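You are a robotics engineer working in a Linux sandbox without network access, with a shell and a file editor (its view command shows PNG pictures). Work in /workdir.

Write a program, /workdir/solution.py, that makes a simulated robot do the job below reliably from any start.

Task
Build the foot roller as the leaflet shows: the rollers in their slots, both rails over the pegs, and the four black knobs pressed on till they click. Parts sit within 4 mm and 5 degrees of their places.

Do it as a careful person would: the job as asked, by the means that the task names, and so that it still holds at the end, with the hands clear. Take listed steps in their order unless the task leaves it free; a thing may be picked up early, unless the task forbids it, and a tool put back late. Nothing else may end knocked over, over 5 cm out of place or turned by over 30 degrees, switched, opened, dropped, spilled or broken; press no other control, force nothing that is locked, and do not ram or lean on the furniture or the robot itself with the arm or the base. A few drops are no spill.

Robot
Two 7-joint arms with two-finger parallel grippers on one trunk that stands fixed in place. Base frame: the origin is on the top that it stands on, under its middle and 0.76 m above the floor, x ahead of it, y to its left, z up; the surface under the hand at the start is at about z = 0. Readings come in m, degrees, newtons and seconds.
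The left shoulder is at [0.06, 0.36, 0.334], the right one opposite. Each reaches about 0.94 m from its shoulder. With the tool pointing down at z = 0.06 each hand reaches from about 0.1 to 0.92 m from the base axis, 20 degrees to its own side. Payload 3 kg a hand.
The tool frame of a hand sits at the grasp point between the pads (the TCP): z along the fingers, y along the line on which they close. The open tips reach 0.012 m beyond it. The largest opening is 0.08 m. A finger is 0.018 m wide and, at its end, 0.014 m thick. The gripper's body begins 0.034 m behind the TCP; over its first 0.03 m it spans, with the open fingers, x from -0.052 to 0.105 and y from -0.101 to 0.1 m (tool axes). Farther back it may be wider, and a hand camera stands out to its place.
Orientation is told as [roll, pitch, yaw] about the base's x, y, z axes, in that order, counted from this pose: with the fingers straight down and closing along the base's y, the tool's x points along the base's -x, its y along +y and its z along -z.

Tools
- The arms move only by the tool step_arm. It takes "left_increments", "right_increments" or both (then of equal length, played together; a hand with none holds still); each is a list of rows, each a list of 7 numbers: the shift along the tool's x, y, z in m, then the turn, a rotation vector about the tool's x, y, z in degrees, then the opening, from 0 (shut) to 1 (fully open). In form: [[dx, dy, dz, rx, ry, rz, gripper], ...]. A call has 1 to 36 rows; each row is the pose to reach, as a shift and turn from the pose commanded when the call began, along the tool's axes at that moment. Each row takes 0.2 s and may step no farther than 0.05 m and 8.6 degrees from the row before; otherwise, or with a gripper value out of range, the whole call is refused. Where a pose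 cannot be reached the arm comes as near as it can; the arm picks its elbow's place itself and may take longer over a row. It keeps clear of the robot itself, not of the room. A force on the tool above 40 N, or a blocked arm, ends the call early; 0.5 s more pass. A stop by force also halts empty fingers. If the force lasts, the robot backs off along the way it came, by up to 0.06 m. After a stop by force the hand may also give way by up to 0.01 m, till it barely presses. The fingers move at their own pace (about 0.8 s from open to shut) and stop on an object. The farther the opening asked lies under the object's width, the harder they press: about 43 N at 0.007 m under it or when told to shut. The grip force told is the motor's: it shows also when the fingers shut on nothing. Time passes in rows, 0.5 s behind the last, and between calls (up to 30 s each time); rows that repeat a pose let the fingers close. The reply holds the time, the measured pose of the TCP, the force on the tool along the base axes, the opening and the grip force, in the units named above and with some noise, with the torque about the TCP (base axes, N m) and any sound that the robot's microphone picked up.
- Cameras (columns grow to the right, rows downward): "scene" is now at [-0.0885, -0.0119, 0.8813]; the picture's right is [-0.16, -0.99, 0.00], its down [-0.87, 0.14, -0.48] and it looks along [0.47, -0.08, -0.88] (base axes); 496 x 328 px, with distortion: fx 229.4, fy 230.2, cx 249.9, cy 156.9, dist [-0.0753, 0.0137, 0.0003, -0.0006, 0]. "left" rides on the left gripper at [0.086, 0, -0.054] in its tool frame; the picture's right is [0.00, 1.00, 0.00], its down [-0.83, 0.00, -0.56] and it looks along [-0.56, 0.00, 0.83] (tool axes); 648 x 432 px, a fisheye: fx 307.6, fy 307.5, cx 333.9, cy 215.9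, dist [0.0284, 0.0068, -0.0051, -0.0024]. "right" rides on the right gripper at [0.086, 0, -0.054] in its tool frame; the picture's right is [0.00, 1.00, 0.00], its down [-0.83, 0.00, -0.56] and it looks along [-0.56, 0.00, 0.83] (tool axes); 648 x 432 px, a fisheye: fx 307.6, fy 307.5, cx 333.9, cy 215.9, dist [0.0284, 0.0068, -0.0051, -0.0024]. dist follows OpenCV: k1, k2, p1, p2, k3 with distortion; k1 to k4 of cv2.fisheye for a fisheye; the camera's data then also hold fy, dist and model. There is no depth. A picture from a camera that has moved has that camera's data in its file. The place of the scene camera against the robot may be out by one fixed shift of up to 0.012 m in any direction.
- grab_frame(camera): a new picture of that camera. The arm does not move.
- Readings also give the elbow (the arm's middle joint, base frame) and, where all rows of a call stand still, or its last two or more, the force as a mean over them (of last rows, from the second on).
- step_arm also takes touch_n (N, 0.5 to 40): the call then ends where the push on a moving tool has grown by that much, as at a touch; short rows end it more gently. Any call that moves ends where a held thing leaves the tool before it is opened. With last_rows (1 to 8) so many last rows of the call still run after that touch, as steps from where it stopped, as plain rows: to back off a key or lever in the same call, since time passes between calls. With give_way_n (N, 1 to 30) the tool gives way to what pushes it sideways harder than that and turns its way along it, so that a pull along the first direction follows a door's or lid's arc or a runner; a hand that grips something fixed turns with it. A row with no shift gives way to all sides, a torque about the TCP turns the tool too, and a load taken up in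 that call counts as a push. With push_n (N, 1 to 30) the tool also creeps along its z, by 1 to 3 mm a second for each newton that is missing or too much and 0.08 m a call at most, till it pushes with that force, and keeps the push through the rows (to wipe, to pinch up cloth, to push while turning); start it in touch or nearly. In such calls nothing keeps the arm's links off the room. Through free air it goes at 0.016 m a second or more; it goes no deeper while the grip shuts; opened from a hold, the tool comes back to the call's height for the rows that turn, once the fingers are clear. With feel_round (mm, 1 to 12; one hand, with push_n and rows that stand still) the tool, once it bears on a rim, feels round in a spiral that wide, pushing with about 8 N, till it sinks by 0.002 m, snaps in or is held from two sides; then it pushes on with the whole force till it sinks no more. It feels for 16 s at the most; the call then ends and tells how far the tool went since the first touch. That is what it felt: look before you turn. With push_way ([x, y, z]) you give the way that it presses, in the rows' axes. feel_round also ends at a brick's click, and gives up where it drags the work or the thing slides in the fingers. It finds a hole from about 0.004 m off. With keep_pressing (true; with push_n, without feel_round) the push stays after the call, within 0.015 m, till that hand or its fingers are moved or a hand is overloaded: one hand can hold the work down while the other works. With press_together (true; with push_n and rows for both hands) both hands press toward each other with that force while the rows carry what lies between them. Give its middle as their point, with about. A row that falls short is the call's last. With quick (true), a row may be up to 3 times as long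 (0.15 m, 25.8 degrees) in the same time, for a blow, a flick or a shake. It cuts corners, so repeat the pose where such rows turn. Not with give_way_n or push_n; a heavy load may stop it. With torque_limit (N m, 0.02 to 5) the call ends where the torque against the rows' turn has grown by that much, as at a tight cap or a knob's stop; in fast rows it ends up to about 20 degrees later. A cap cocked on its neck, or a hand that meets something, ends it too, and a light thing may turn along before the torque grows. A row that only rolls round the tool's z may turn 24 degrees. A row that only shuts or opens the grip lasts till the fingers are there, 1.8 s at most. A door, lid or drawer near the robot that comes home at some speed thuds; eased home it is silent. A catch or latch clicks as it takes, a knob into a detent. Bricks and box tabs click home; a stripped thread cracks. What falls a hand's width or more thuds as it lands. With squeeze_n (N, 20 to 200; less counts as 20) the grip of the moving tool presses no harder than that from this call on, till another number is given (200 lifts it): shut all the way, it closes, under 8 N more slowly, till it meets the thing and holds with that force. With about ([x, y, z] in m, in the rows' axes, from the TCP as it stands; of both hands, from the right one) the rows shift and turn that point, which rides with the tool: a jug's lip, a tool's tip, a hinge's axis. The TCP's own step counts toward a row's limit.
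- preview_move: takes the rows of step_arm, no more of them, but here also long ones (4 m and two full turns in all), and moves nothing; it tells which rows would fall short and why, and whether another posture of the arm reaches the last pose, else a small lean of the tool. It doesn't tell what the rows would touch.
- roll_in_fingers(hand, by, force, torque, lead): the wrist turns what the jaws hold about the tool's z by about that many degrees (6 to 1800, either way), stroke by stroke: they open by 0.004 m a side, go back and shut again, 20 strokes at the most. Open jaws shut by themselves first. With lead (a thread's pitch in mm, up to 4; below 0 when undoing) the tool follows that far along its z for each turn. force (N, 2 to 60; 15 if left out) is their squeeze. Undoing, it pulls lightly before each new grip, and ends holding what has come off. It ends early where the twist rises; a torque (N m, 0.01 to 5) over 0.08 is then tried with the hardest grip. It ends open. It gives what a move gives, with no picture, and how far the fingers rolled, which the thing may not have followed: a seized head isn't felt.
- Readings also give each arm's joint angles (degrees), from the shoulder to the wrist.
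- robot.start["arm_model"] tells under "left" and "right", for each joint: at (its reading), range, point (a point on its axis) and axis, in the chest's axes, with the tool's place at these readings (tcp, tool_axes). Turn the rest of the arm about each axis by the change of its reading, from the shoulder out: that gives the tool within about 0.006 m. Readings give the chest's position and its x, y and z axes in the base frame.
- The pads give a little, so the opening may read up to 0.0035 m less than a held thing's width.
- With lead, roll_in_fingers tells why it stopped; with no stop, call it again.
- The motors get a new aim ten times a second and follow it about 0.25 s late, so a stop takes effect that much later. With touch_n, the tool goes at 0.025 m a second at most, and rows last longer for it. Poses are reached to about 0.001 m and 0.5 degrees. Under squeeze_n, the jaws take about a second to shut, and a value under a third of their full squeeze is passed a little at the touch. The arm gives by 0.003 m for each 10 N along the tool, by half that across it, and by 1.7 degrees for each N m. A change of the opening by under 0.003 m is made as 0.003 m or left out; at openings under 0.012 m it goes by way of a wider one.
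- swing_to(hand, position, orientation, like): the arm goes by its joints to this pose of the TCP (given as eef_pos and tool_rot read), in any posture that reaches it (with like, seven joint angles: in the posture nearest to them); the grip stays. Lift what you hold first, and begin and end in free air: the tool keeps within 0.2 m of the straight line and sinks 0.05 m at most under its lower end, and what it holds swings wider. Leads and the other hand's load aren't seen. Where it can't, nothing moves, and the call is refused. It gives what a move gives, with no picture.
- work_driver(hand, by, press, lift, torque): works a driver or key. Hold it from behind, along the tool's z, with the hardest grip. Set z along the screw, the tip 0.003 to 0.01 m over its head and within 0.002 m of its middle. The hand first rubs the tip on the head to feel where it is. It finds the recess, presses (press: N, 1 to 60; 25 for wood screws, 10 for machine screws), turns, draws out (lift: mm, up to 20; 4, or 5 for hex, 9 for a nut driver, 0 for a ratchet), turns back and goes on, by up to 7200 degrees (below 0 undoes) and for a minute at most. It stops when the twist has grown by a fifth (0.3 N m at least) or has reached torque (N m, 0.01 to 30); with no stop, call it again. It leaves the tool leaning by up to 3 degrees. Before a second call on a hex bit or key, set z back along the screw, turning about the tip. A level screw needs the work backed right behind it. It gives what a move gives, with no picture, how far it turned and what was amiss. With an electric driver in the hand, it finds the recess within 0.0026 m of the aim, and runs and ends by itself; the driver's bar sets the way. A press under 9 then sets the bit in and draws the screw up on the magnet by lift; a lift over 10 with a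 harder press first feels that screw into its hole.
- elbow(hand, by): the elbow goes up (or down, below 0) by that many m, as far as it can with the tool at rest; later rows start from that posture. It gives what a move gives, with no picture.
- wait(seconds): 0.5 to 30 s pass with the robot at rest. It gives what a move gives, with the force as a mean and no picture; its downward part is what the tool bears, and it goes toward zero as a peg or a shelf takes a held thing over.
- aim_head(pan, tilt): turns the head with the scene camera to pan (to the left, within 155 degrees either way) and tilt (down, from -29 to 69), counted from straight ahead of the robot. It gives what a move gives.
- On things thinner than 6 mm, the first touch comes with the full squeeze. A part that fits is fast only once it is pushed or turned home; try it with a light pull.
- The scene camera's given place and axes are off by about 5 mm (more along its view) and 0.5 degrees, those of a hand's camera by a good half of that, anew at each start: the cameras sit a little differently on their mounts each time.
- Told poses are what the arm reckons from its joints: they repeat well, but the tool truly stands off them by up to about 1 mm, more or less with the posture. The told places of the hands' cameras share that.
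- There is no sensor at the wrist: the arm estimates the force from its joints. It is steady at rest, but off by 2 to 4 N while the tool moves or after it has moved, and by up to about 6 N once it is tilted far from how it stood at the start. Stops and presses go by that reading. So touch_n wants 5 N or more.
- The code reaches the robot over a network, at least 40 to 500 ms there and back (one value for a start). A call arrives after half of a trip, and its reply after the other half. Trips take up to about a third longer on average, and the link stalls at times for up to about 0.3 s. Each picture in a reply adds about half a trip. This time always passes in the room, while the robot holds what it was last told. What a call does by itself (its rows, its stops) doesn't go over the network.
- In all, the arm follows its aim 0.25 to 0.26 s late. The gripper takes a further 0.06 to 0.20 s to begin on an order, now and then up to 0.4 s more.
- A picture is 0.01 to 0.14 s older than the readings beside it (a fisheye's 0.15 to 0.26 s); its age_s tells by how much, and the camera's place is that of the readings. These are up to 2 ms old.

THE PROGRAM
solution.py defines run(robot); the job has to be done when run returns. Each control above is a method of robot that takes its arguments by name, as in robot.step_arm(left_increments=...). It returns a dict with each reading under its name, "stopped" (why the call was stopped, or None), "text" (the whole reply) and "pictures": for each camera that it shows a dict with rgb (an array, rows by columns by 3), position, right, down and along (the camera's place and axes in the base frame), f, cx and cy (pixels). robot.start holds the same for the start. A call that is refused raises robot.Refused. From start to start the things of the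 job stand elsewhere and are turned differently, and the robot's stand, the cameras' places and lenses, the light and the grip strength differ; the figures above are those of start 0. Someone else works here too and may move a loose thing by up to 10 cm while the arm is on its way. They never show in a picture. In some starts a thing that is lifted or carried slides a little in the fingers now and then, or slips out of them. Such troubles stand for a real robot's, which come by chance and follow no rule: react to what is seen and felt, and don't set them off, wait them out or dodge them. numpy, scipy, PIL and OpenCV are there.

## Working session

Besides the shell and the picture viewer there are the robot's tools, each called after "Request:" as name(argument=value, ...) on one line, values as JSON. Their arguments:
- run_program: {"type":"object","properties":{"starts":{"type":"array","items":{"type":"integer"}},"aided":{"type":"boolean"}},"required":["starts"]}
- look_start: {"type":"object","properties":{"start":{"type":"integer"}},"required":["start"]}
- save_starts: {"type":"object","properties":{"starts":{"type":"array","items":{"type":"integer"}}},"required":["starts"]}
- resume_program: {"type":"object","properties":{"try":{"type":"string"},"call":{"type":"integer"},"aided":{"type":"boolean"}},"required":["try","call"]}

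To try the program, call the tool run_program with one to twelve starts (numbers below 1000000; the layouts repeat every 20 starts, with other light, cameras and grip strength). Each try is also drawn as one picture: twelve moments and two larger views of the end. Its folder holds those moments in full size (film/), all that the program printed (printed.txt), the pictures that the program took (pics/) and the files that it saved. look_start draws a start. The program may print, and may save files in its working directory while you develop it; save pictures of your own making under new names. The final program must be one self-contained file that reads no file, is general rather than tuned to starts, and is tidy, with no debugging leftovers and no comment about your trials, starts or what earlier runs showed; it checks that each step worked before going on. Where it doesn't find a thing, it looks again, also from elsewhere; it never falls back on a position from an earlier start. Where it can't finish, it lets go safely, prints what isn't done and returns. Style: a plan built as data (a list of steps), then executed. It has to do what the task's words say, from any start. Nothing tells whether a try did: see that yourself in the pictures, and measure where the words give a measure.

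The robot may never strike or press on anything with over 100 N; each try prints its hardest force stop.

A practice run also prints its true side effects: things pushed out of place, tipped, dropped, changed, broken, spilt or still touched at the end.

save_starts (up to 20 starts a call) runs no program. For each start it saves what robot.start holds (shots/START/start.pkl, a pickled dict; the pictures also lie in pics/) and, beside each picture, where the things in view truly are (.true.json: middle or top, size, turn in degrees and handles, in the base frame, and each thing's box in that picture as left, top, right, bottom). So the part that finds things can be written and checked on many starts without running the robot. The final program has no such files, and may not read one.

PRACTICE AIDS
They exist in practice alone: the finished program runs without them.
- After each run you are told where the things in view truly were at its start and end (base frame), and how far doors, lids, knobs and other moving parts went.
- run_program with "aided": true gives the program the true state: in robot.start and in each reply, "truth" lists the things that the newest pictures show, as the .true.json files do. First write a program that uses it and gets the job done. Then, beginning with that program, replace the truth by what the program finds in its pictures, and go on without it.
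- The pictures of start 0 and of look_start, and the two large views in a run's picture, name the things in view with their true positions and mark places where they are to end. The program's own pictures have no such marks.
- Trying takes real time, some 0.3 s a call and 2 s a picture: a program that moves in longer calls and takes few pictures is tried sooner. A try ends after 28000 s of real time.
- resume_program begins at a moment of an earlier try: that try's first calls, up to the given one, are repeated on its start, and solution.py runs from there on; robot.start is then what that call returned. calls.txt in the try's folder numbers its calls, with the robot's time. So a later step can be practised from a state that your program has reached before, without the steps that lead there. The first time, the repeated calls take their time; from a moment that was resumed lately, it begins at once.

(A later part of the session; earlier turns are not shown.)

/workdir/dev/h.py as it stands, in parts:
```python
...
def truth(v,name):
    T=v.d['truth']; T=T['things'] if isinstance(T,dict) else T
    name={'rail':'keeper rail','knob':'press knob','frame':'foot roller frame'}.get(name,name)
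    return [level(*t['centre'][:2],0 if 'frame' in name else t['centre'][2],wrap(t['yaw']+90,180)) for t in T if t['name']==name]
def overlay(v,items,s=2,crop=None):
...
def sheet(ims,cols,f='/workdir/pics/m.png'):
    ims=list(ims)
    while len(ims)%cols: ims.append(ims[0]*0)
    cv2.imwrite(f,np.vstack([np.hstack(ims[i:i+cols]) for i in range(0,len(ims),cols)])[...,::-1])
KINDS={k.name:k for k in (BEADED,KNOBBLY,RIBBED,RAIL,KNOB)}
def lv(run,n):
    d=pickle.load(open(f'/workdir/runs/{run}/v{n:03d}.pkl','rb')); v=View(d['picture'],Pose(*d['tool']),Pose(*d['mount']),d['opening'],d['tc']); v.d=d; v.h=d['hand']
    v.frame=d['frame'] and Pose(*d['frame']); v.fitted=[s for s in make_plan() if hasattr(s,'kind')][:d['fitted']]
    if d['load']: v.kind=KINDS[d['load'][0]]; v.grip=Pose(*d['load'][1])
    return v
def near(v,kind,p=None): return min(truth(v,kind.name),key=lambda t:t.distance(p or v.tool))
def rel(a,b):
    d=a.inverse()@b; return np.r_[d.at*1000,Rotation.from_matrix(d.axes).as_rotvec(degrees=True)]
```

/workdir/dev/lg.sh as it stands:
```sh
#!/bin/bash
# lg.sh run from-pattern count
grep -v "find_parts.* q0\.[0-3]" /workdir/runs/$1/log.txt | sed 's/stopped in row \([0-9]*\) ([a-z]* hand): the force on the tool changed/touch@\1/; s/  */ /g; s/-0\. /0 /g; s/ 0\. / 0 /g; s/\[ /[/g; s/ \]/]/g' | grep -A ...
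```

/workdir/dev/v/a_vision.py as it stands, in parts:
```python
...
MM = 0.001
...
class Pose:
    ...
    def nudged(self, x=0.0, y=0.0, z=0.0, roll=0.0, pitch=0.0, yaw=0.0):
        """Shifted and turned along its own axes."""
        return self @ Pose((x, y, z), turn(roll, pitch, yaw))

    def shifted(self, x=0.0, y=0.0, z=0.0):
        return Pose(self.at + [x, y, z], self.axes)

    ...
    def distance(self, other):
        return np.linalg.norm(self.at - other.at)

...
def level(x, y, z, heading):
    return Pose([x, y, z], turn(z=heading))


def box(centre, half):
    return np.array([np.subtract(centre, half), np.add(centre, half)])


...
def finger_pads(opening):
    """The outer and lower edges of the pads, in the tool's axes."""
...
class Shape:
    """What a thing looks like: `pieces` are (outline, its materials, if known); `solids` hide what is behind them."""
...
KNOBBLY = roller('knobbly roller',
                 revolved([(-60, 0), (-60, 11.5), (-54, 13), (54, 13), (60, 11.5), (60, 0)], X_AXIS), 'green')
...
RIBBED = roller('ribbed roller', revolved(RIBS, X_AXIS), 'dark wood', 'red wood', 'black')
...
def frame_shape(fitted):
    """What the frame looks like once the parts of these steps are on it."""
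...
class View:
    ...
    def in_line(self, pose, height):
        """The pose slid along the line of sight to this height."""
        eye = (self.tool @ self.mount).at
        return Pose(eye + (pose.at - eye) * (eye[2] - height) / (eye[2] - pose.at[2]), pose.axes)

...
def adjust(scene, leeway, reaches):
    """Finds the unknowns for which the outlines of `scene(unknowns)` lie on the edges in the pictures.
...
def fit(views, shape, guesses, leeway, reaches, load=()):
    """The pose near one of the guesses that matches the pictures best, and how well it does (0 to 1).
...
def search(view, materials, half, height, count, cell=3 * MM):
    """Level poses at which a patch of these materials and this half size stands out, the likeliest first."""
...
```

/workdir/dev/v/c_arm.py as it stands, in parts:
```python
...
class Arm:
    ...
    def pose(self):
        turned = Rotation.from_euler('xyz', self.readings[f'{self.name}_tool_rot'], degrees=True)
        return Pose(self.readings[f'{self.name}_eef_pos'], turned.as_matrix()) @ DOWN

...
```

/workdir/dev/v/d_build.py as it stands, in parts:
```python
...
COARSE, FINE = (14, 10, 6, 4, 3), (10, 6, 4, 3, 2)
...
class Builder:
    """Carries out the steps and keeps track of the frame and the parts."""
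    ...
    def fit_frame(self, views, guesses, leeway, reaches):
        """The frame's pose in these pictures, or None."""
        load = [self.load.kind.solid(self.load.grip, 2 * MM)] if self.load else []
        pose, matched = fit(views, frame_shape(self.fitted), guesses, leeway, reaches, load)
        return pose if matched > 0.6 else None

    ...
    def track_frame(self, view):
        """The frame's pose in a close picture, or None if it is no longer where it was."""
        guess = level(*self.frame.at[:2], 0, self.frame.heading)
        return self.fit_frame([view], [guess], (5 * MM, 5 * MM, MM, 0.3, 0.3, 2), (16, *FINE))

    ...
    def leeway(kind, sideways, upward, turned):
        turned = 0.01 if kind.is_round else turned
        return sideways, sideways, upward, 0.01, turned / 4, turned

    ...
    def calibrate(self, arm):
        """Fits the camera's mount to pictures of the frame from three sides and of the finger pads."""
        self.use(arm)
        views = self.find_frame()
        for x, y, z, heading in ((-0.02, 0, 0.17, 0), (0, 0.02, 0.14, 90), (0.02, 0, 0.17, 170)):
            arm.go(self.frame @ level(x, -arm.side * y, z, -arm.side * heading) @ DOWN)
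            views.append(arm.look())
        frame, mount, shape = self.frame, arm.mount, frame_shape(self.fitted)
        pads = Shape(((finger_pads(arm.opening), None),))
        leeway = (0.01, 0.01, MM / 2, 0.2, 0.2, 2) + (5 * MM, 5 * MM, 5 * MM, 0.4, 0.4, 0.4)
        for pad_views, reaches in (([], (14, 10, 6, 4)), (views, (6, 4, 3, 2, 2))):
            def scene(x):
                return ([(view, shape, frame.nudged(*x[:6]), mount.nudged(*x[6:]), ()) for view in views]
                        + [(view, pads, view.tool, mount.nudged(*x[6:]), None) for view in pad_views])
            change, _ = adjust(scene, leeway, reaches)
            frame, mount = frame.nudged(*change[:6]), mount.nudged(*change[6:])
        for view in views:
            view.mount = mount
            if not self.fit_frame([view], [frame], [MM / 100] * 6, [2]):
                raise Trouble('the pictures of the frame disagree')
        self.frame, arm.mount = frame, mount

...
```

```bash
cd /workdir/dev; python - <<'E'
import re
s=open('v/d_build.py').read()
old=s[s.index("        frame, mount, shape = self.frame, arm.mount"):s.index("        for view in views:\n            view.mount = mount")]
new='''        frame, mount, shape = on_table(self.frame), arm.mount, frame_shape(self.fitted)
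        pads = Shape(((finger_pads(arm.opening), None),))
        for pad_views, upward, reaches in (([], MM / 100, COARSE), (views, MM / 2, (8, 6, 4, 3, 2, 2))):
            def scene(x):
                return ([(view, shape, frame.nudged(*x[:6]), mount.nudged(*x[6:]), ()) for view in views]
                        + [(view, pads, view.tool, mount.nudged(*x[6:]), None) for view in pad_views])
            change, _ = adjust(scene, (0.01, 0.01, upward, 0.2, 0.2, 2, *[5 * MM] * 3, *[0.4] * 3), reaches)
            frame, mount = frame.nudged(*change[:6]), mount.nudged(*change[6:])
'''
s=s.replace(old,new)
s=s.replace("""        guess = level(*self.frame.at[:2], 0, self.frame.heading)
        return self.fit_frame([view], [guess], (5""","""        return self.fit_frame([view], [on_table(self.frame)], (5""")
open('v/d_build.py','w').write(s)
s=open('v/a_vision.py').read()
s=s.replace('''def box(centre, half):''','''def on_table(pose):
    return level(*pose.at[:2], 0, pose.heading)


def box(centre, half):''')
open('v/a_vision.py','w').write(s)
E
./lg.sh 010_start23 "STEP the knobbly" 60 150 | grep -v " t[0-9]* r "; cat > t19.py <<'E'
from h import *
ims=[]
for r,n in ((23,36),(23,37)):
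    v=lv(f'010_start{r}',n); print(v.opening,[t.at for t in truth(v,'knobbly roller')])
    ims.append(overlay(v,[(KNOBBLY.shape,t,()) for t in truth(v,'knobbly roller')],1.5))
sheet(ims,1)
E
OMP_NUM_THREADS=1 python t19.py
```

```text
STEP the knobbly roller at -66, +0 mm on the frame t 142.7
 v27 spot_frame frame q0.92 at [322.3 -46.9 1.] h-1.7 d [-0.6 -0.9 1.] [0.1 0.1 1.1] err [0.3 1.1 1.] 0.3
 v27 find_parts knobbly roller q0.74 at [210.9 168. 38.2] h-79.1 d [7. -5.6 17.2] [0 0. -0.5] err [-3.1 -3. 17.2] -0.1
 v27 find_parts knobbly roller q0.58 at [447.7 222.9 22.9] h-76.7 d [0.8 -1.5 1.9] [0 3.1 1.9] err [0.7 5.9 1.9] 2.3
 v27 find_parts knobbly roller q0.50 at [415.6 236.4 20.8] h58.3 d [-8.6 -3.3 -0.2] [0 2.7 10.8] err [-31.4 19.4 -0.2] -42.7
 v27 find_parts knobbly roller q0.43 at [452.9 195.7 21.9] h-76.3 d [-41.5 0.1 0.9] [0 0.3 2.3] err [5.9 -21.3 0.9] 2.7
 grip right h101 lean 0 seat h90 [-80.2, 36.0, 140.5, 145.7, -24.1, 65.6, 76.6]
 v28 sharpen knobbly roller q0.52 at [215.7 159.3 35.5] h100.6 d [-9.5 -3. -2.7] [0 0.5 -0.3] err [1.7 -11.7 14.5] -0.4
 v29 sharpen knobbly roller q0.31 at [216.3 159.2 28.9] h101.1 d [-0.1 -0.6 -6.6] [0 -0.8 0.5] err [2.3 -11.8 7.9] 0.1
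the knobbly roller at -66, +0 mm on the frame: the knobbly roller is not where it was
STEP the knobbly roller at -66, +0 mm on the frame t 161.6
 v31 spot_frame frame q0.91 at [322. -46.5 1.] h-1.6 d [-1. -0.5 1.] [0. 0.1 1.2] err [0 1.5 1.] 0.4
 v31 find_parts knobbly roller q0.65 at [213.2 175.7 21.9] h-78.8 d [2.9 -2.4 0.9] [0 1. -0.3] err [-0.8 4.7 0.9] 0.2
 v31 find_parts knobbly roller q0.67 at [446.9 222.9 22.8] h-76.6 d [0.7 -2.3 1.8] [0 2.9 1.9] err [-0.1 5.9 1.8] 2.4
 v31 find_parts knobbly roller q0.53 at [416.2 237.1 20.7] h58.0 d [-7.8 -3.3 -0.3] [0 2.7 10.5] err [-30.8 20.1 -0.3] -43.0
 grip right h101 lean 0 seat h90 [-79.8, 36.4, 140.1, 145.8, -24.5, 65.7, 76.9]
 v32 sharpen knobbly roller q0.66 at [214.1 172.3 21.] h101.1 d [-3.6 -0.2 -0.8] [0 0.2 -0.1] err [0.1 1.3 0] 0.1
 v33 sharpen knobbly roller q0.57 at [214.1 172.1 20.8] h101.0 d [-0.1 0.1 -0.2] [0 -0.1 0] err [0.1 1.1 -0.2] 0.0
 v34 measure_grip knobbly roller q0.71 at [256.3 -43.5 74.] h88.3 d [1.1 -0.1 0.2] [0 -0.2 0.1] err [0.3 1.5 0] 4.3
 v34 track_frame frame q0.94 at [322.1 -46.6 0.5] h-1.6 d [0.1 -0.1 0.5] [0 -0.1 0] err [0.1 1.4 0.5] 0.4
 v35 measure_grip knobbly roller q0.65 at [255.8 -44.7 55.6] h88.3 d [0.3 -0.1 -0.8] [0 -0.7 -0.1] err [-0.2 1.3 -0.4] 4.3
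 v35 track_frame frame q0.90 at [321.8 -46.6 0.4] h-1.5 d [-0.3 0.1 0.4] [0. 0 0.1] err [-0.2 1.4 0.4] 0.5
 lower True knobbly roller [0.1 0.4 -0.5]
 v36 track_frame frame q0.95 at [322.8 -46.9 0.5] h-1.5 d [0.7 -0.2 0.5] [0.2 0.1 0.1] err [-0.2 1.1 0.5] 0.5
 v36 is_seated frame q0.70 at [256.8 -46.2 38.8] h88.7 d [-1. 0 0.3] [0 -0.3 0.3] err [-66.2 1.8 38.8] -89.3
STEP the knobbly roller at +66, +0 mm on the frame t 199.7
 grip right h58 lean 0 seat h90 [-58.9, 13.8, 111.0, 160.1, -29.1, 28.3, -9.9]
 v37 sharpen knobbly roller q0.46 at [411.8 232.6 17.4] h59.2 d [-5.9 1.3 -3.6] [0 1.2 1.2] err [-32.2 15.6 -3.6] -41.8
 v38 sharpen knobbly roller q0.31 at [411.5 233.1 18.6] h59.6 d [0.2 0.5 1.1] [0 0.3 0.3] err [-32.5 16.1 -2.4] -41.4
the knobbly roller at +66, +0 mm on the frame: the knobbly roller is not where it was
STEP the knobbly roller at +66, +0 mm on the frame t 209.2
 v40 spot_frame frame q0.91 at [322.9 -47. 0.3] h-1.5 d [-0.1 -1. 0.3] [0 0 1.3] err [-0.1 1. 0.3] 0.5
 v40 find_parts knobbly roller q0.90 at [256.3 -45.6 40.] h89.1 d [-2.8 6.6 19.] [0 -0.7 1.5] err [-0.7 0.4 2.] 0.1
 v40 find_parts knobbly roller q0.64 at [441.7 221.1 22.2] h-77.2 d [-1. -4.2 1.2] [0 2.4 1.4] err [-2.3 4.1 1.2] 1.8
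 v40 find_parts knobbly roller q0.52 at [414. 236.2 20.6] h57.9 d [-3.6 -4.7 -0.4] [0 3.2 10.4] err [-30. 19.2 -0.4] -43.1
 grip right h58 lean 0 seat h90 [-1.6, -45.1, 50.9, 144.3, 35.1, 72.0, 27.3]
 v41 sharpen knobbly roller q0.49 at [412.1 232.4 17.8] h59.1 d [-4.1 -0.4 -3.1] [0 1.1 1.2] err [-31.9 15.4 -3.2] -41.9
 v42 sharpen knobbly roller q0.34 at [412. 232.8 18.1] h59.2 d [0.3 0.3 0.3] [0 0.3 0.1] err [-32. 15.8 -2.9] -41.8
the knobbly roller at +66, +0 mm on the frame: the knobbly roller is not where it was
STEP the knobbly roller at +66, +0 mm on the frame t 225.8
 v44 spot_frame frame q0.93 at [323.2 -47.1 0.5] h-1.6 d [0.2 -1.1 0.5] [0 0 1.2] err [0.2 0.9 0.5] 0.4
 v44 find_parts knobbly roller q0.88 at [256.6 -46.1 39.3] h89.0 d [-3.4 6.3 18.3] [0 -0.6 1.4] err [-0.4 -0.1 1.3] -0.0
 v44 find_parts knobbly roller q0.65 at [441.6 221.4 22.3] h-76.6 d [1.7 -4.9 1.3] [0 2.4 1.9] err [-2.4 4.4 1.3] 2.4
 v44 find_parts knobbly roller q0.51 at [413.9 235.9 20.6] h58.0 d [-8.1 -4.6 -0.4] [0 3.3 10.5] err [-30.1 18.9 -0.4] -43.0
 v44 find_parts knobbly roller q0.44 at [449. 194.7 22.] h-75.6 d [-40.6 -0.9 1.] [0. 0 2.9] err [5. -22.3 1.] 3.4
 grip right h58 lean 0 seat h90 [0.3, -43.7, 49.6, 144.6, 34.0, 71.0, 27.8]
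 v45 sharpen knobbly roller q0.48 at [411.9 232.6 17.9] h59.1 d [-3.7 -0.1 -2.9] [0 1. 1.1] err [-32.1 15.6 -3.1] -41.9
 v46 sharpen knobbly roller q0.35 at [411.8 233. 18.7] h59.3 d [0.2 0.3 0.8] [0 0.3 0.2] err [-32.2 16. -2.3] -41.7
the knobbly roller at +66, +0 mm on the frame: the knobbly roller is not where it was
STEP the knobbly roller at +66, +0 mm on the frame t 242.7
 v48 spot_frame frame q0.91 at [322.9 -46.8 1.] h-1.7 d [-0.1 -0.8 1.] [0. 0.1 1.1] err [-0.1 1.2 1.] 0.3
 v48 find_parts knobbly roller q0.91 at [256.4 -45.4 40.5] h88.7 d [-2.7 6.5 19.5] [0 -0.8 1.1] err [-0.6 0.6 2.5] -0.3
 v48 find_parts knobbly roller q0.58 at [430.2 209. 40.6] h-79.6 d [11.5 -18.5 19.6] [0 0 -1.1] err [-13.8 -8. 19.6] -0.6
 v48 find_parts knobbly roller q0.51 at [414.8 236.8 20.9] h58.0 d [-6.8 -4.6 -0.1] [0 2.6 10.5] err [-29.2 19.8 -0.1] -43.0
 grip right h58 lean 0 seat h90 [-75.7, 38.2, 136.8, 145.3, -27.3, 67.3, 79.5]
0.0348 [array([ 0.3, -0. ,  0. ]), array([0.4, 0.2, 0. ])]
0.0348 [array([ 0.3, -0. ,  0. ]), array([0.4, 0.2, 0. ])]
```

View /workdir/pics/m.png

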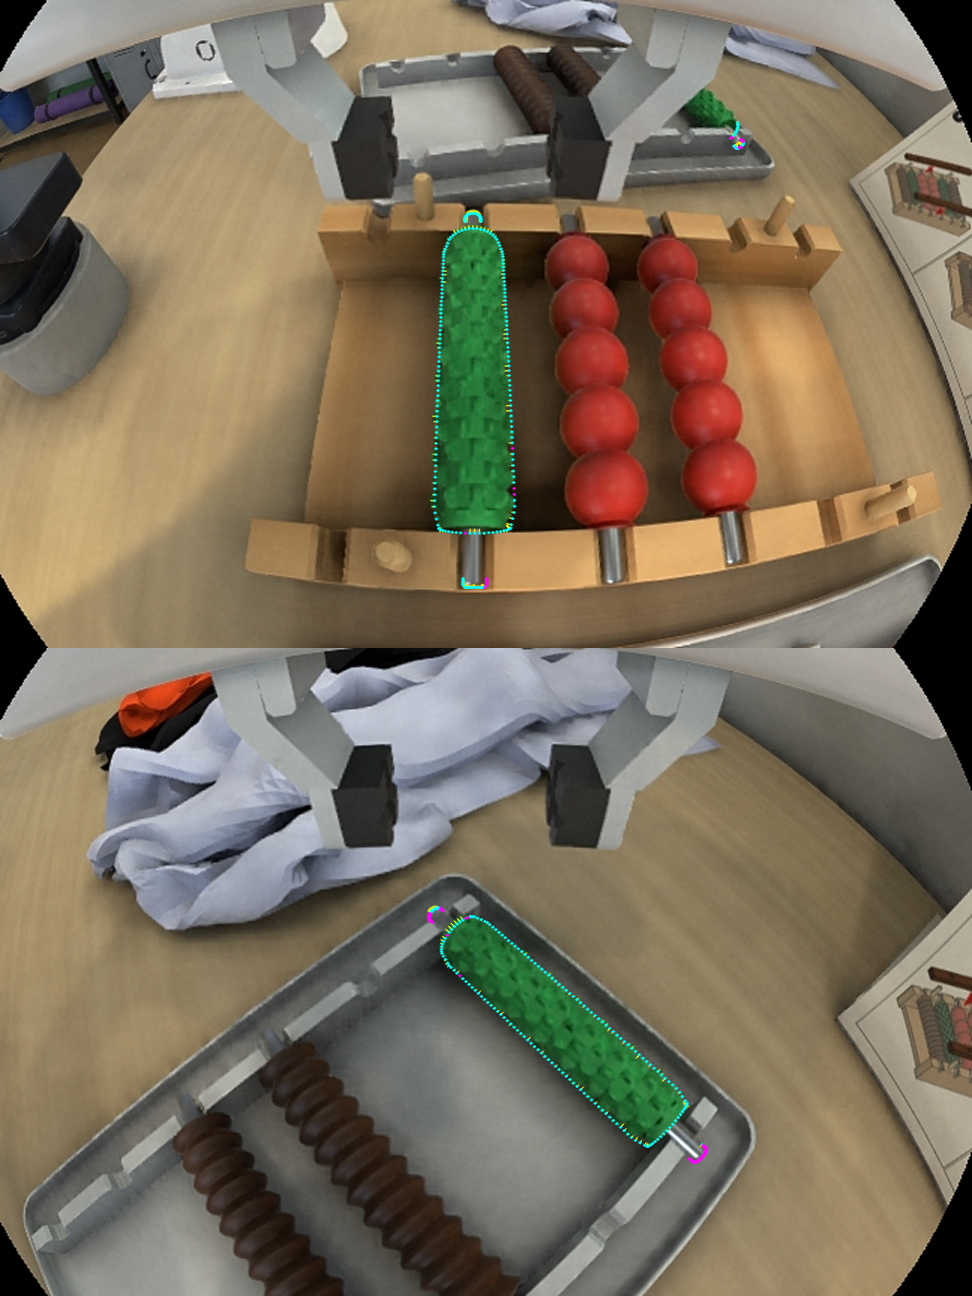

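```bash
cd /workdir/dev; cat > t20.py <<'E'
from h import *
import re
RUNS=['009_start0']+[f'010_start{k}' for k in (21,22,23,26,31,36)]
def surveys(r):
    seen=set()
    for l in open(f'../runs/{r}/log.txt'):
        m=re.match(r'\s+v(\d+) find_parts (.*) q',l)
        if m and m.group(1) not in seen: seen.add(m.group(1)); yield int(m.group(1)),KINDS[m.group(2)]
if __name__=='__main__':
  for r in RUNS:
    kinds=set()
    for n,kind in surveys(r):
        if (kind,len(lv(r,n).fitted)) in kinds: continue
        vs=[lv(r,n-1),lv(r,n)]; kinds.add((kind,len(vs[1].fitted)))
        print(r,n,kind.name)
        for spot in search(vs[0],[kind.material],np.maximum(kind.half[:2],0.011),kind.stored,7):
            o=[]
            for h in (kind.stored,0.04,0.06):
                g=vs[0].in_line(spot,h)
                ch,m=adjust(lambda x:[(v,kind.shape,g.nudged(*x),v.mount,()) for v in vs],Builder.leeway(kind,0.01,MM,4),COARSE)
                p=g.nudged(*ch); ts=truth(vs[1],kind.name); t=min(ts,key=p.distance) if ts else p.shifted(1)
                o.append('%4.0f %s'%(p.distance(t)*1000,' '.join('%2d'%(min(99,x*100)) for x in m)))
            print('   ',(spot.at[:2]*1000).round(),' | '.join('%-16s'%x for x in o))
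E
OMP_NUM_THREADS=1 python t20.py > t20.out; wc t20.out; head -120 t20.out
```

```text
  253  4241 16651 t20.out
009_start0 12 beaded roller
    [413. 194.]    3 81 81 83 81 |   22 58 77 62 59 |   48 43 80 41 45
    [269. 203.]    3 79 84 84 87 |   20 59 78 74 69 |   44 39 64 47 38
    [ 686. -106.]  401 27  0 22 26 |  383 22  0 19 28 |  374 16 19 12 54
    [404. 122.]   47 48  0 53  0 |   63 48  0 54  0 |   87 31  0 36  0
    [263. 131.]   62 20 12 15 22 |   77 14 25 18 22 |   97 12 36 14 21
    [278. 275.]   75 34  0 34  0 |   62 32  0 32  0 |   56 27  9 22  0
    [668. -88.]  385 25 47 18 39 |  371 14 39 12 37 |  356 16 48 14 53
009_start0 24 knobbly roller
    [221. 206.]    5 92 76 84 55 |   18 87 81 81 59 |   42 49 49 51 38
    [461. 188.]    6 84 75 90 76 |   24 93 77 84 67 |   60 77 33 65 64
    [230. 278.]   52 48  0 46  0 |   44 46  0 45  0 |   53 21  0 23  0
    [215. 134.]   40 51  0 50  0 |   62 46  0 41  0 |   87 23  0 24  0
    [ 332. -538.]  750 25 31 23  0 |  730 25  7 15  2 |  713 10  0 36 56
    [470. 260.]   33 56  0 58  0 |   39 56  0 51  0 |   50 48  0 46  0
    [458. 116.]   28 56  4 58  0 |   53 50  0 54  0 |   83 51  0 48  0
009_start0 36 ribbed roller
    [362. 197.]    5 81 68 79 57 |   20 79 76 74 70 |   45 51 71 54 45
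    [317. 200.]    3 72 77 75 78 |   20 78 86 72 49 |   43 48 90 53 31
    [314. 128.]   65 40 24 39 20 |   80 37 28 36 20 |   98 29 37 24 45
    [362. 125.]   67 40  0 40 18 |   84 32 45 33 23 |   99 32 46 24 44
    [371. 269.]   74 38  9 38  8 |   61 36  9 34  6 |   56 32 16 31 12
    [317. 272.]   75 38  1 36  6 |   63 40  8 33  5 |   60 26 16 27 18
009_start0 48 rail
    [ 335. -250.]    1 99 68 99 72 |   20 95 64 95 45 |   48 52 22 45 29
    [ 338. -196.]    1 99 77 99 89 |   19 92 70 93 68 |   47 57 20 37 35
    [ 485. -259.]  155 47  0 45  0 |  148 50  0 43  8 |  133 34  0 35 20
    [ 488. -205.]  163 57  0 49 29 |  144 51  0 48 27 |  127 42  0 32 27
    [ 188. -190.]  135 58  0 70  0 |  144 59  0 70  0 |  159 43  0 25  0
    [ 185. -244.]  129 57  0 67  0 |  138 58  0 68  0 |  153 30  0 32  0
009_start0 84 knob
    [ 419. -316.]    1 99 99       |   34 72 67       |   61 51 35      
    [ 242. -307.]    0 99 99       |   30 61 58       |   55 48 19      
    [ 359. -313.]    1 99 99       |   33 65 62       |   60 50 21      
    [ 299. -307.]    1 99 99       |   31 61 60       |   57 51 22      
    [374. 413.]  721 23 31       |  688 27 25       |  661 28 23      
010_start21 12 beaded roller
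    [320. 215.]    4 79 64 77 61 |   21 48 88 57 54 |   47 34 76 50 25
    [464. 206.]    4 84 71 82 63 |   24 56 79 64 48 |   52 50 73 46 25
    [ 686. -193.]  475 32 61 32 20 |  454 34 57 28 52 |  435 34 67 29 44
    [329. 287.]   75 34  9 34 10 |   61 30  9 36 12 |   56 23  6 24  5
    [314. 143.]   47 48  0 52  0 |   65 48  0 44  0 |   90 33  0 25  0
    [455. 134.]   48 50  0 52  0 |   65 50  0 51  0 |   90 31  0 30  0
    [470. 278.]   74 34 16 37 12 |   63 34 29 32 16 |   62 23 26 24  8
010_start21 24 knobbly roller
    [272. 218.]    5 87 76 85 72 |   19 86 81 85 53 |   44 52 50 56 34
    [512. 203.]    7 91 58 81 51 |   26 88 63 79 44 |   64 73 32 64 55
    [ 146. -505.]  732 32  9       |  710 40  9       |  685 33  1      
    [ 164. -487.]  730 32  0  0    |  708 31  0  0    |  684 28  0      
    [281. 290.]   45 52  0 50  0 |   45 45  0 45  0 |   51 21  0 33  0
    [266. 146.]   38 54  0 52  0 |   57 51  0 46  0 |   88 32  0 27  6
    [ 407. -538.]  768 10  2 23  6 |  754 10 10 31  0 |  724 24  0 17  0
010_start21 36 ribbed roller
    [413. 209.]    5 75 61 80 64 |   22 74 79 77 57 |   49 50 53 51 40
    [365. 212.]    5 64 68 78 77 |   21 52 89 78 72 |   46 36 57 57 58
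    [374. 284.]   75 34  0 37  0 |   64 35 29 40 21 |   57 23 29 30 19
    [422. 281.]   76 40 13 40 13 |   62 39  9 35  9 |   56 29  7 34  9
    [404. 137.]   70 33 29 30 19 |   86 32 49 24 40 |   99 28 45 23 41
    [362. 140.]   74 22 28 26 27 |   87 19 45 28 45 |   99 13 45 27 38
010_start21 50 rail
    [ 377. -247.]    1 99 70 99 72 |   20 97 72 86 72 |   51 46 37 37 27
    [ 380. -193.]    1 98 97 98 83 |   19 96 95 87 64 |   50 88 35 34 22
    [ 227. -238.]  127 52  0 58  0 |  139 52  0 57  0 |  157 28  0 23  0
    [ 230. -184.]  129 52  0 59  0 |  143 50  0 56  0 |  157 51  0 17  0
    [ 527. -259.]  176 55 87 35 43 |  162 54 91 38 39 |  130 43  0 25  0
    [ 530. -205.]  175 65 91 42 69 |  163 63 99 41 71 |  125 57  0 28 22
010_start21 62 knob
    [ 455. -313.]    1 99 99       |   35 82 96       |   59 30 53      
    [ 398. -310.]    1 99 99       |   33 75 82       |   60 33 43      
    [ 275. -298.]    0 99 99       |   30 88 73       |   55 64 16      
    [ 335. -304.]    1 99 99       |   31 83 76       |   58 55 19      
    [416. 407.]  720 30 44       |  678 38 34       |  652 36 23      
    [497. 407.]  735 39 26       |  702 32 28       |  651 51 36      
    [641. 413.]  754 38 53       |  706 50 41       |  675 46 33      
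010_start22 12 beaded roller
    [314. 200.]    5 72 66 74 74 |   20 42 76 56 57 |   45 32 56 48 40
    [458. 197.]    4 75 70 77 69 |   23 51 75 61 55 |   54 45 33 52 22
    [311. 128.]   55 18 37 18 32 |   75 14 42 22 37 |   93 12 27 16 12
    [320. 272.]   76 25 15 23 15 |   63 29  0 29  0 |   62 17 14 17  9
    [464. 269.]   75 36 25 37 42 |   63 33 36 33 28 |   62 24 42 30 22
    [452. 125.]   48 51  0 56  0 |   65 52  0 55  0 |   90 35  0 33  0
    [ 677. -175.]  408 32  7 49 31 |  394 38 16 34 62 |  383 38 28 36 72
010_start22 24 knobbly roller
    [266. 200.]    3 84 70 89 53 |   18 75 77 84 54 |   44 40 67 43 21
    [506. 197.]    5 84 77 84 45 |   25 84 80 90 24 |   63 49 53 65 39
    [ 149. -502.]  713 43  8       |  690 44  9       |  665 42  3      
    [272. 272.]   47 45  0 48  0 |   48 34  0 43  0 |   60 23  0 13  0
    [266. 128.]   34 46  0 53  0 |   58 40  0 45  0 |   90 17  0 26  0
    [ 401. -541.]  769  7  3 45  8 |  748  5  9 34  0 |  724 17  0 28 22
    [ 170. -487.]  714 39  0       |  690 36  0       |  666 32  0      
010_start22 36 ribbed roller
    [410. 200.]    4 77 59 68 72 |   23 77 80 62 60 |   48 57 73 45 32
    [362. 200.]    3 74 58 78 70 |   21 65 78 73 62 |   46 42 50 53 42
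    [362. 128.]   73 30 35 29 27 |   82 26 42 24 39 |   95 20 42 29 39
    [404. 128.]   72 24 41 22 30 |   84 32 48 26 40 |   95 27 49 20 41
    [416. 272.]   78 34 11 30 15 |   63 34 12 30 14 |   58 28 13 23 14
    [359. 272.]   76 33  9 31  0 |   64 35  8 34  2 |   61 30 14 26  2
010_start22 50 rail
    [ 386. -199.]    1 99 85 99 70 |   19 99 81 95 56 |   49 50 33 47 29
    [ 392. -253.]    1 99 68 99 75 |   20 99 64 95 68 |   52 58 39 48 20
    [ 236. -211.]  130 50  0 56  0 |  141 51  0 56  0 |  157 26  0 28  0
    [ 242. -265.]  125 51  0 54  0 |  136 50  0 53  0 |  151 25  0 28  0
    [ 536. -193.]  176 74 87 53 87 |  132 77  0 61  0 |  119 43  0 35  0
    [ 542. -241.]  176 74 83 40 43 |  133 77  0 49  0 |  121 45  0 30  0
010_start23 12 beaded roller
    [263. 185.]    3 87 24 92 45 |   20 46 56 63 67 |   46 39 32 50 16
    [401. 212.]    9 59 53 45 56 |   24 70 61 69 46 |   53 55 24 50 23
    [ 668. -133.]  427 16 57 20 15 |  409 20 57 17 45 |  403 17 29 15 31
    [251. 254.]   73 35  0 34  0 |   63 36  0 27  0 |   58 25  0 19  0
    [275. 116.]   63 26  0 23  0 |   76 18  0 22  0 |   87 27  0 20  0
    [389. 281.]   76 24 10 20  9 |   69 21  9 18 12 |   85 13 32  9 30
    [671. -97.]  415 28 46 14 41 |  405 14 16 20 40 |  394  5 57 12 50
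010_start23 20 beaded roller
    [401. 212.]    9 59 53 52 46 |   23 62 57 69 37 |   54 50 30 49  2
    [308. -46.]   16 88 62 86 37 |    1 98 95 99 90 |   21 67 20 62 37
    [ 671. -130.]  387 31  0 14 56 |  360 20  0 14 58 |  321 18  0 16 29
    [314.  26.]   79 39  0 19 22 |   73 32 31 31 12 |   79 12 46 16 32
    [389. 281.]   75 32  9 34 10 |   66 33  0 33  0 |   79 13 40 11 25
    [ 302. -118.]   60 21 50 20 52 |   50 35 17 27 51 |   75 26  6 22 22
    [671. -97.]  383 20 72  8 84 |  361 28 51  0 81 |  328 17 78  8 78
```

```bash
cd /workdir/dev; grep -h "sharpen ribbed\|measure_grip ribbed" ../runs/010_start2[126]/log.txt | sed 's/  */ /g' | cut -c1-140; cat t16.py
```

```text
 v37 sharpen ribbed roller q0.66 at [365.3 208.8 19.4] h86.1 d [-3.6 -1.5 -2.4] [ 0. 0.7 -1.3] err [ 0.3 0.8 -1.6] 0.1
 v38 sharpen ribbed roller q0.46 at [365.2 208.5 20.4] h86.1 d [-0.2 0.1 1. ] [ 0. 0.7 -0. ] err [ 0.2 0.5 -0.6] 0.1
 v39 measure_grip ribbed roller q0.55 at [281.3 -20.8 75.2] h91.3 d [-0.4 -0.1 1.1] [0. 0.3 0.3] err [0.3 0.2 0.2] 1.3
 v40 measure_grip ribbed roller q0.38 at [280.8 -19.1 56. ] h90.9 d [ 0.3 0. -0.1] [ 0. -0.1 0. ] err [-0.2 0.9 0. ] -2.1
 v42 sharpen ribbed roller q0.69 at [412.3 205.1 19. ] h86.2 d [-3.8 -1.2 -2.7] [ 0. 0.9 -1.4] err [ 0.3 1.1 -2. ] 0.2
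 v43 sharpen ribbed roller q0.53 at [412.2 204.8 20.2] h86.2 d [-0.3 0.1 1.2] [ 0. 0.9 -0. ] err [ 0.2 0.8 -0.8] 0.2
 v44 measure_grip ribbed roller q0.54 at [500.8 -16.8 73.4] h91.1 d [-0.1 -0.1 0.8] [0. 0.3 0.1] err [-0.2 1.2 0.4] 0.1
 v45 measure_grip ribbed roller q0.51 at [501.3 -16.4 57.3] h91.1 d [ 0.1 -0. -0. ] [ 0. -0.3 0. ] err [0.3 1.6 0.3] 0.1
 v37 sharpen ribbed roller q0.61 at [360.9 195.9 19.7] h89.8 d [-2.5 -1. -2.2] [ 0. 0.7 -1. ] err [ 0.9 0.9 -1.3] 0.8
 v38 sharpen ribbed roller q0.45 at [361.1 195.8 21. ] h89.7 d [-0.1 -0.2 1.3] [ 0. 0.9 -0.1] err [1.1 0.8 0. ] 0.7
 v39 measure_grip ribbed roller q0.59 at [249.7 -44. 74.7] h97.8 d [-0.6 -0.1 1.1] [0. 0.3 0.1] err [0.7 1. 0.7] -0.2
 v40 measure_grip ribbed roller q0.54 at [248.6 -42.4 56.5] h97.9 d [ 0.3 0. -0. ] [-0. -0.2 0.1] err [0.6 0.6 0.5] -0.1
 v42 sharpen ribbed roller q0.68 at [408.5 195.1 19.4] h89.3 d [-2.6 -0.9 -2.3] [ 0. 0.7 -1.3] err [ 0.5 1.1 -1.6] 0.3
 v43 sharpen ribbed roller q0.51 at [408.4 195. 20.7] h89.3 d [-0.1 0.1 1.3] [ 0. 1. -0.] err [ 0.4 1. -0.3] 0.3
 v44 measure_grip ribbed roller q0.49 at [468.1 -13.2 74.3] h97.8 d [-0.4 -0. 1. ] [-0. 0.4 -0.1] err [0.1 0.8 0.3] -0.2
 v45 measure_grip ribbed roller q0.50 at [468.1 -12.5 56.6] h97.8 d [-0.1 0. 0.1] [-0. 0. -0.] err [1.1 1.5 0.6] -0.2
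 v37 sharpen ribbed roller q0.57 at [251.2 170.9 19.7] h93.6 d [-2.4 -0. -1.4] [-0. -0.6 -0. ] err [ 0.2 0.9 -1.3] 0.6
 v38 sharpen ribbed roller q0.43 at [251.3 170.9 20.6] h93.6 d [ 0. -0.1 0.9] [-0. 0.5 0. ] err [ 0.3 0.9 -0.4] 0.6
 v41 sharpen ribbed roller q0.52 at [251.4 170.7 19.8] h93.6 d [-3.2 -0.8 -0.9] [ 0. -0.7 0.1] err [ 0.4 0.7 -1.2] 0.6
 v42 sharpen ribbed roller q0.41 at [251.5 170.7 20.6] h93.6 d [ 0. -0.1 0.8] [ 0. 0.3 -0. ] err [ 0.5 0.7 -0.4] 0.6
 v45 sharpen ribbed roller q0.52 at [251.1 170.7 20. ] h93.7 d [-3.1 -0.3 -0.8] [ 0. -0.9 0.5] err [ 0.1 0.7 -1. ] 0.7
 v46 sharpen ribbed roller q0.39 at [251.1 170.7 20.4] h93.5 d [ 0.1 -0.1 0.4] [ 0. 0. -0.1] err [ 0.1 0.7 -0.6] 0.5
 v49 sharpen ribbed roller q0.67 at [251. 170.5 20.3] h93.6 d [-2.6 0. -0.6] [ 0. -0.5 0.1] err [-0. 0.5 -0.7] 0.6
 v50 sharpen ribbed roller q0.54 at [251.1 170.3 20.8] h93.5 d [-0.2 -0.1 0.5] [-0. 0.1 -0. ] err [ 0.1 0.3 -0.2] 0.5
 v51 measure_grip ribbed roller q0.67 at [154.1 -55.9 74.2] h91.2 d [-0. -0.1 0.6] [ 0. 0.2 -0. ] err [0.1 0.1 0.2] -1.8
 v52 measure_grip ribbed roller q0.65 at [153.4 -54.3 55.9] h91.7 d [ 0. -0. 0.1] [ 0. 0. -0.] err [ 0.4 -0.3 -0.1] -1.3
 v54 sharpen ribbed roller q0.79 at [298. 173.5 19.9] h93.4 d [-1.9 0.1 -0.4] [ 0. -0.9 0.3] err [ 0. 0.5 -1.1] 0.4
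 v55 sharpen ribbed roller q0.61 at [298.1 173.3 20.5] h93.4 d [-0.2 -0. 0.6] [-0. 0.1 -0. ] err [ 0.1 0.3 -0.5] 0.4
 v56 measure_grip ribbed roller q0.70 at [373. -48.8 74.2] h91.4 d [ 0.1 -0.1 0.7] [-0. 0.4 -0.1] err [0. 0.2 0.2] -0.6
 v57 measure_grip ribbed roller q0.68 at [373.7 -49.3 56.2] h91.5 d [-0. 0. 0.] [-0. -0.1 0. ] err [-0.3 0.7 0.2] -0.5
from h import *
from t6 import cv,RO
def variants(kind):
    body,mats=kind.shape.pieces[0]; sol=kind.shape.solids
    tips=joined(revolved([(-79,0),(-79,3),(-78.3,3.7),(-76,3.7)],X_AXIS,spacing=MM/2),revolved([(76,3.7),(78.3,3.7),(79,3),(79,0)],X_AXIS,spacing=MM/2))
    def only(o,keep): return lambda eye:[r for r in o(eye) if keep(r,eye)]
    sides=only(body,lambda r,eye:abs(r[0][0])<.057 and r[0][1:]@unit(eye[1:])<.009)
    rad={BEADED:9,KNOBBLY:11.5,RIBBED:14}[kind]
    ends=only(revolved([(-60,0),(-60,rad),(60,rad),(60,0)],X_AXIS,spacing=MM),lambda r,eye:abs(r[0][0])>.0599 and (abs(r[0][1])>.004 or r[0][2]>0))
    return [kind.shape,Shape(((body,mats),(tips,['grey'])),sol),Shape(((sides,mats),(ends,mats),(tips,['grey'])),sol),Shape(((sides,mats),(ends,mats),kind.shape.pieces[1]),sol)]
import collections
for where in ('hover','above'):
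  R=collections.defaultdict(list)
  for run in ['006_start16','006_start4','006_start7','006_start11']:
    for k in range(6):
        v=cv(run,f'ro{k}_{where}'); kind=RO[k]; T=near(v,kind)
        if where=='above': G=v.tool@Pose((0,0,.004),turn(y=180)); T=G.nudged(*(rel(G,T)[:3]*[MM,0,MM])); lee=(3*MM,.3*MM,MM,.01,1,.3); re=(16,10,6,4,3)
        else: lee=(4*MM,4*MM,MM,.01,.5,2); re=COARSE
        for i,S in enumerate(variants(kind)):
            res=[fit([v],S,[T.nudged(d*MM)],lee,re) for d in (0,-5,5,-10,10)]; e=[rel(T,p)[0] for p,q in res]; q=[q for p,q in res]
            wrong=[b for a,b in zip(e,q) if abs(a-e[0])>1.5]
            R[kind.name,i].append((e[0],q[0],q[0]-max(wrong,default=0),sum(abs(a-e[0])<1.5 for a in e[1:3])))
  for key,r in R.items():
    r=np.array(r); print(where,key,'err mean %.1f max %.1f  q min %.2f mean %.2f  margin min %.2f mean %.2f  capture %.1f'%(r[:,0].mean(),abs(r[:,0]).max(),r[:,1].min(),r[:,1].mean(),r[:,2].min(),r[:,2].mean(),r[:,3].mean()))
```

```bash
cd /workdir/dev; cat > t21.py <<'E'
from h import *
ims=[]
for r,n in ((26,46),(21,40),(22,38)):
    v=lv(f'010_start{r}',n); t=near(v,RIBBED)
    p,q=fit([v],RIBBED.shape,[t],(.002,.002,.0005,.01,.3,1),(4,3))
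    print(q,rel(t,p),adjust(lambda x:[(v,RIBBED.shape,p.nudged(*x),v.mount,())],[1e-5]*6,[3])[1])
    ims.append(overlay(v,[(RIBBED.shape,p,())],3,(240,20,150,410)))
sheet(ims,3)
E
OMP_NUM_THREADS=1 python t21.py
```

```text
0.28447708113804004 [-0.8  0.2 -0.4  0.  -0.   0.4] [np.float64(0.4182692307692308), np.float64(0.1643835616438356)]
0.3494609164420485 [-0.7 -0.1  0.   0.   0.1 -1.9] [np.float64(0.4220430107526882), np.float64(0.4)]
0.31151211801896733 [ 0.9 -1.2  0.2  0.  -0.1  0.5] [np.float64(0.41346153846153844), np.float64(0.2328767123287671)]
```

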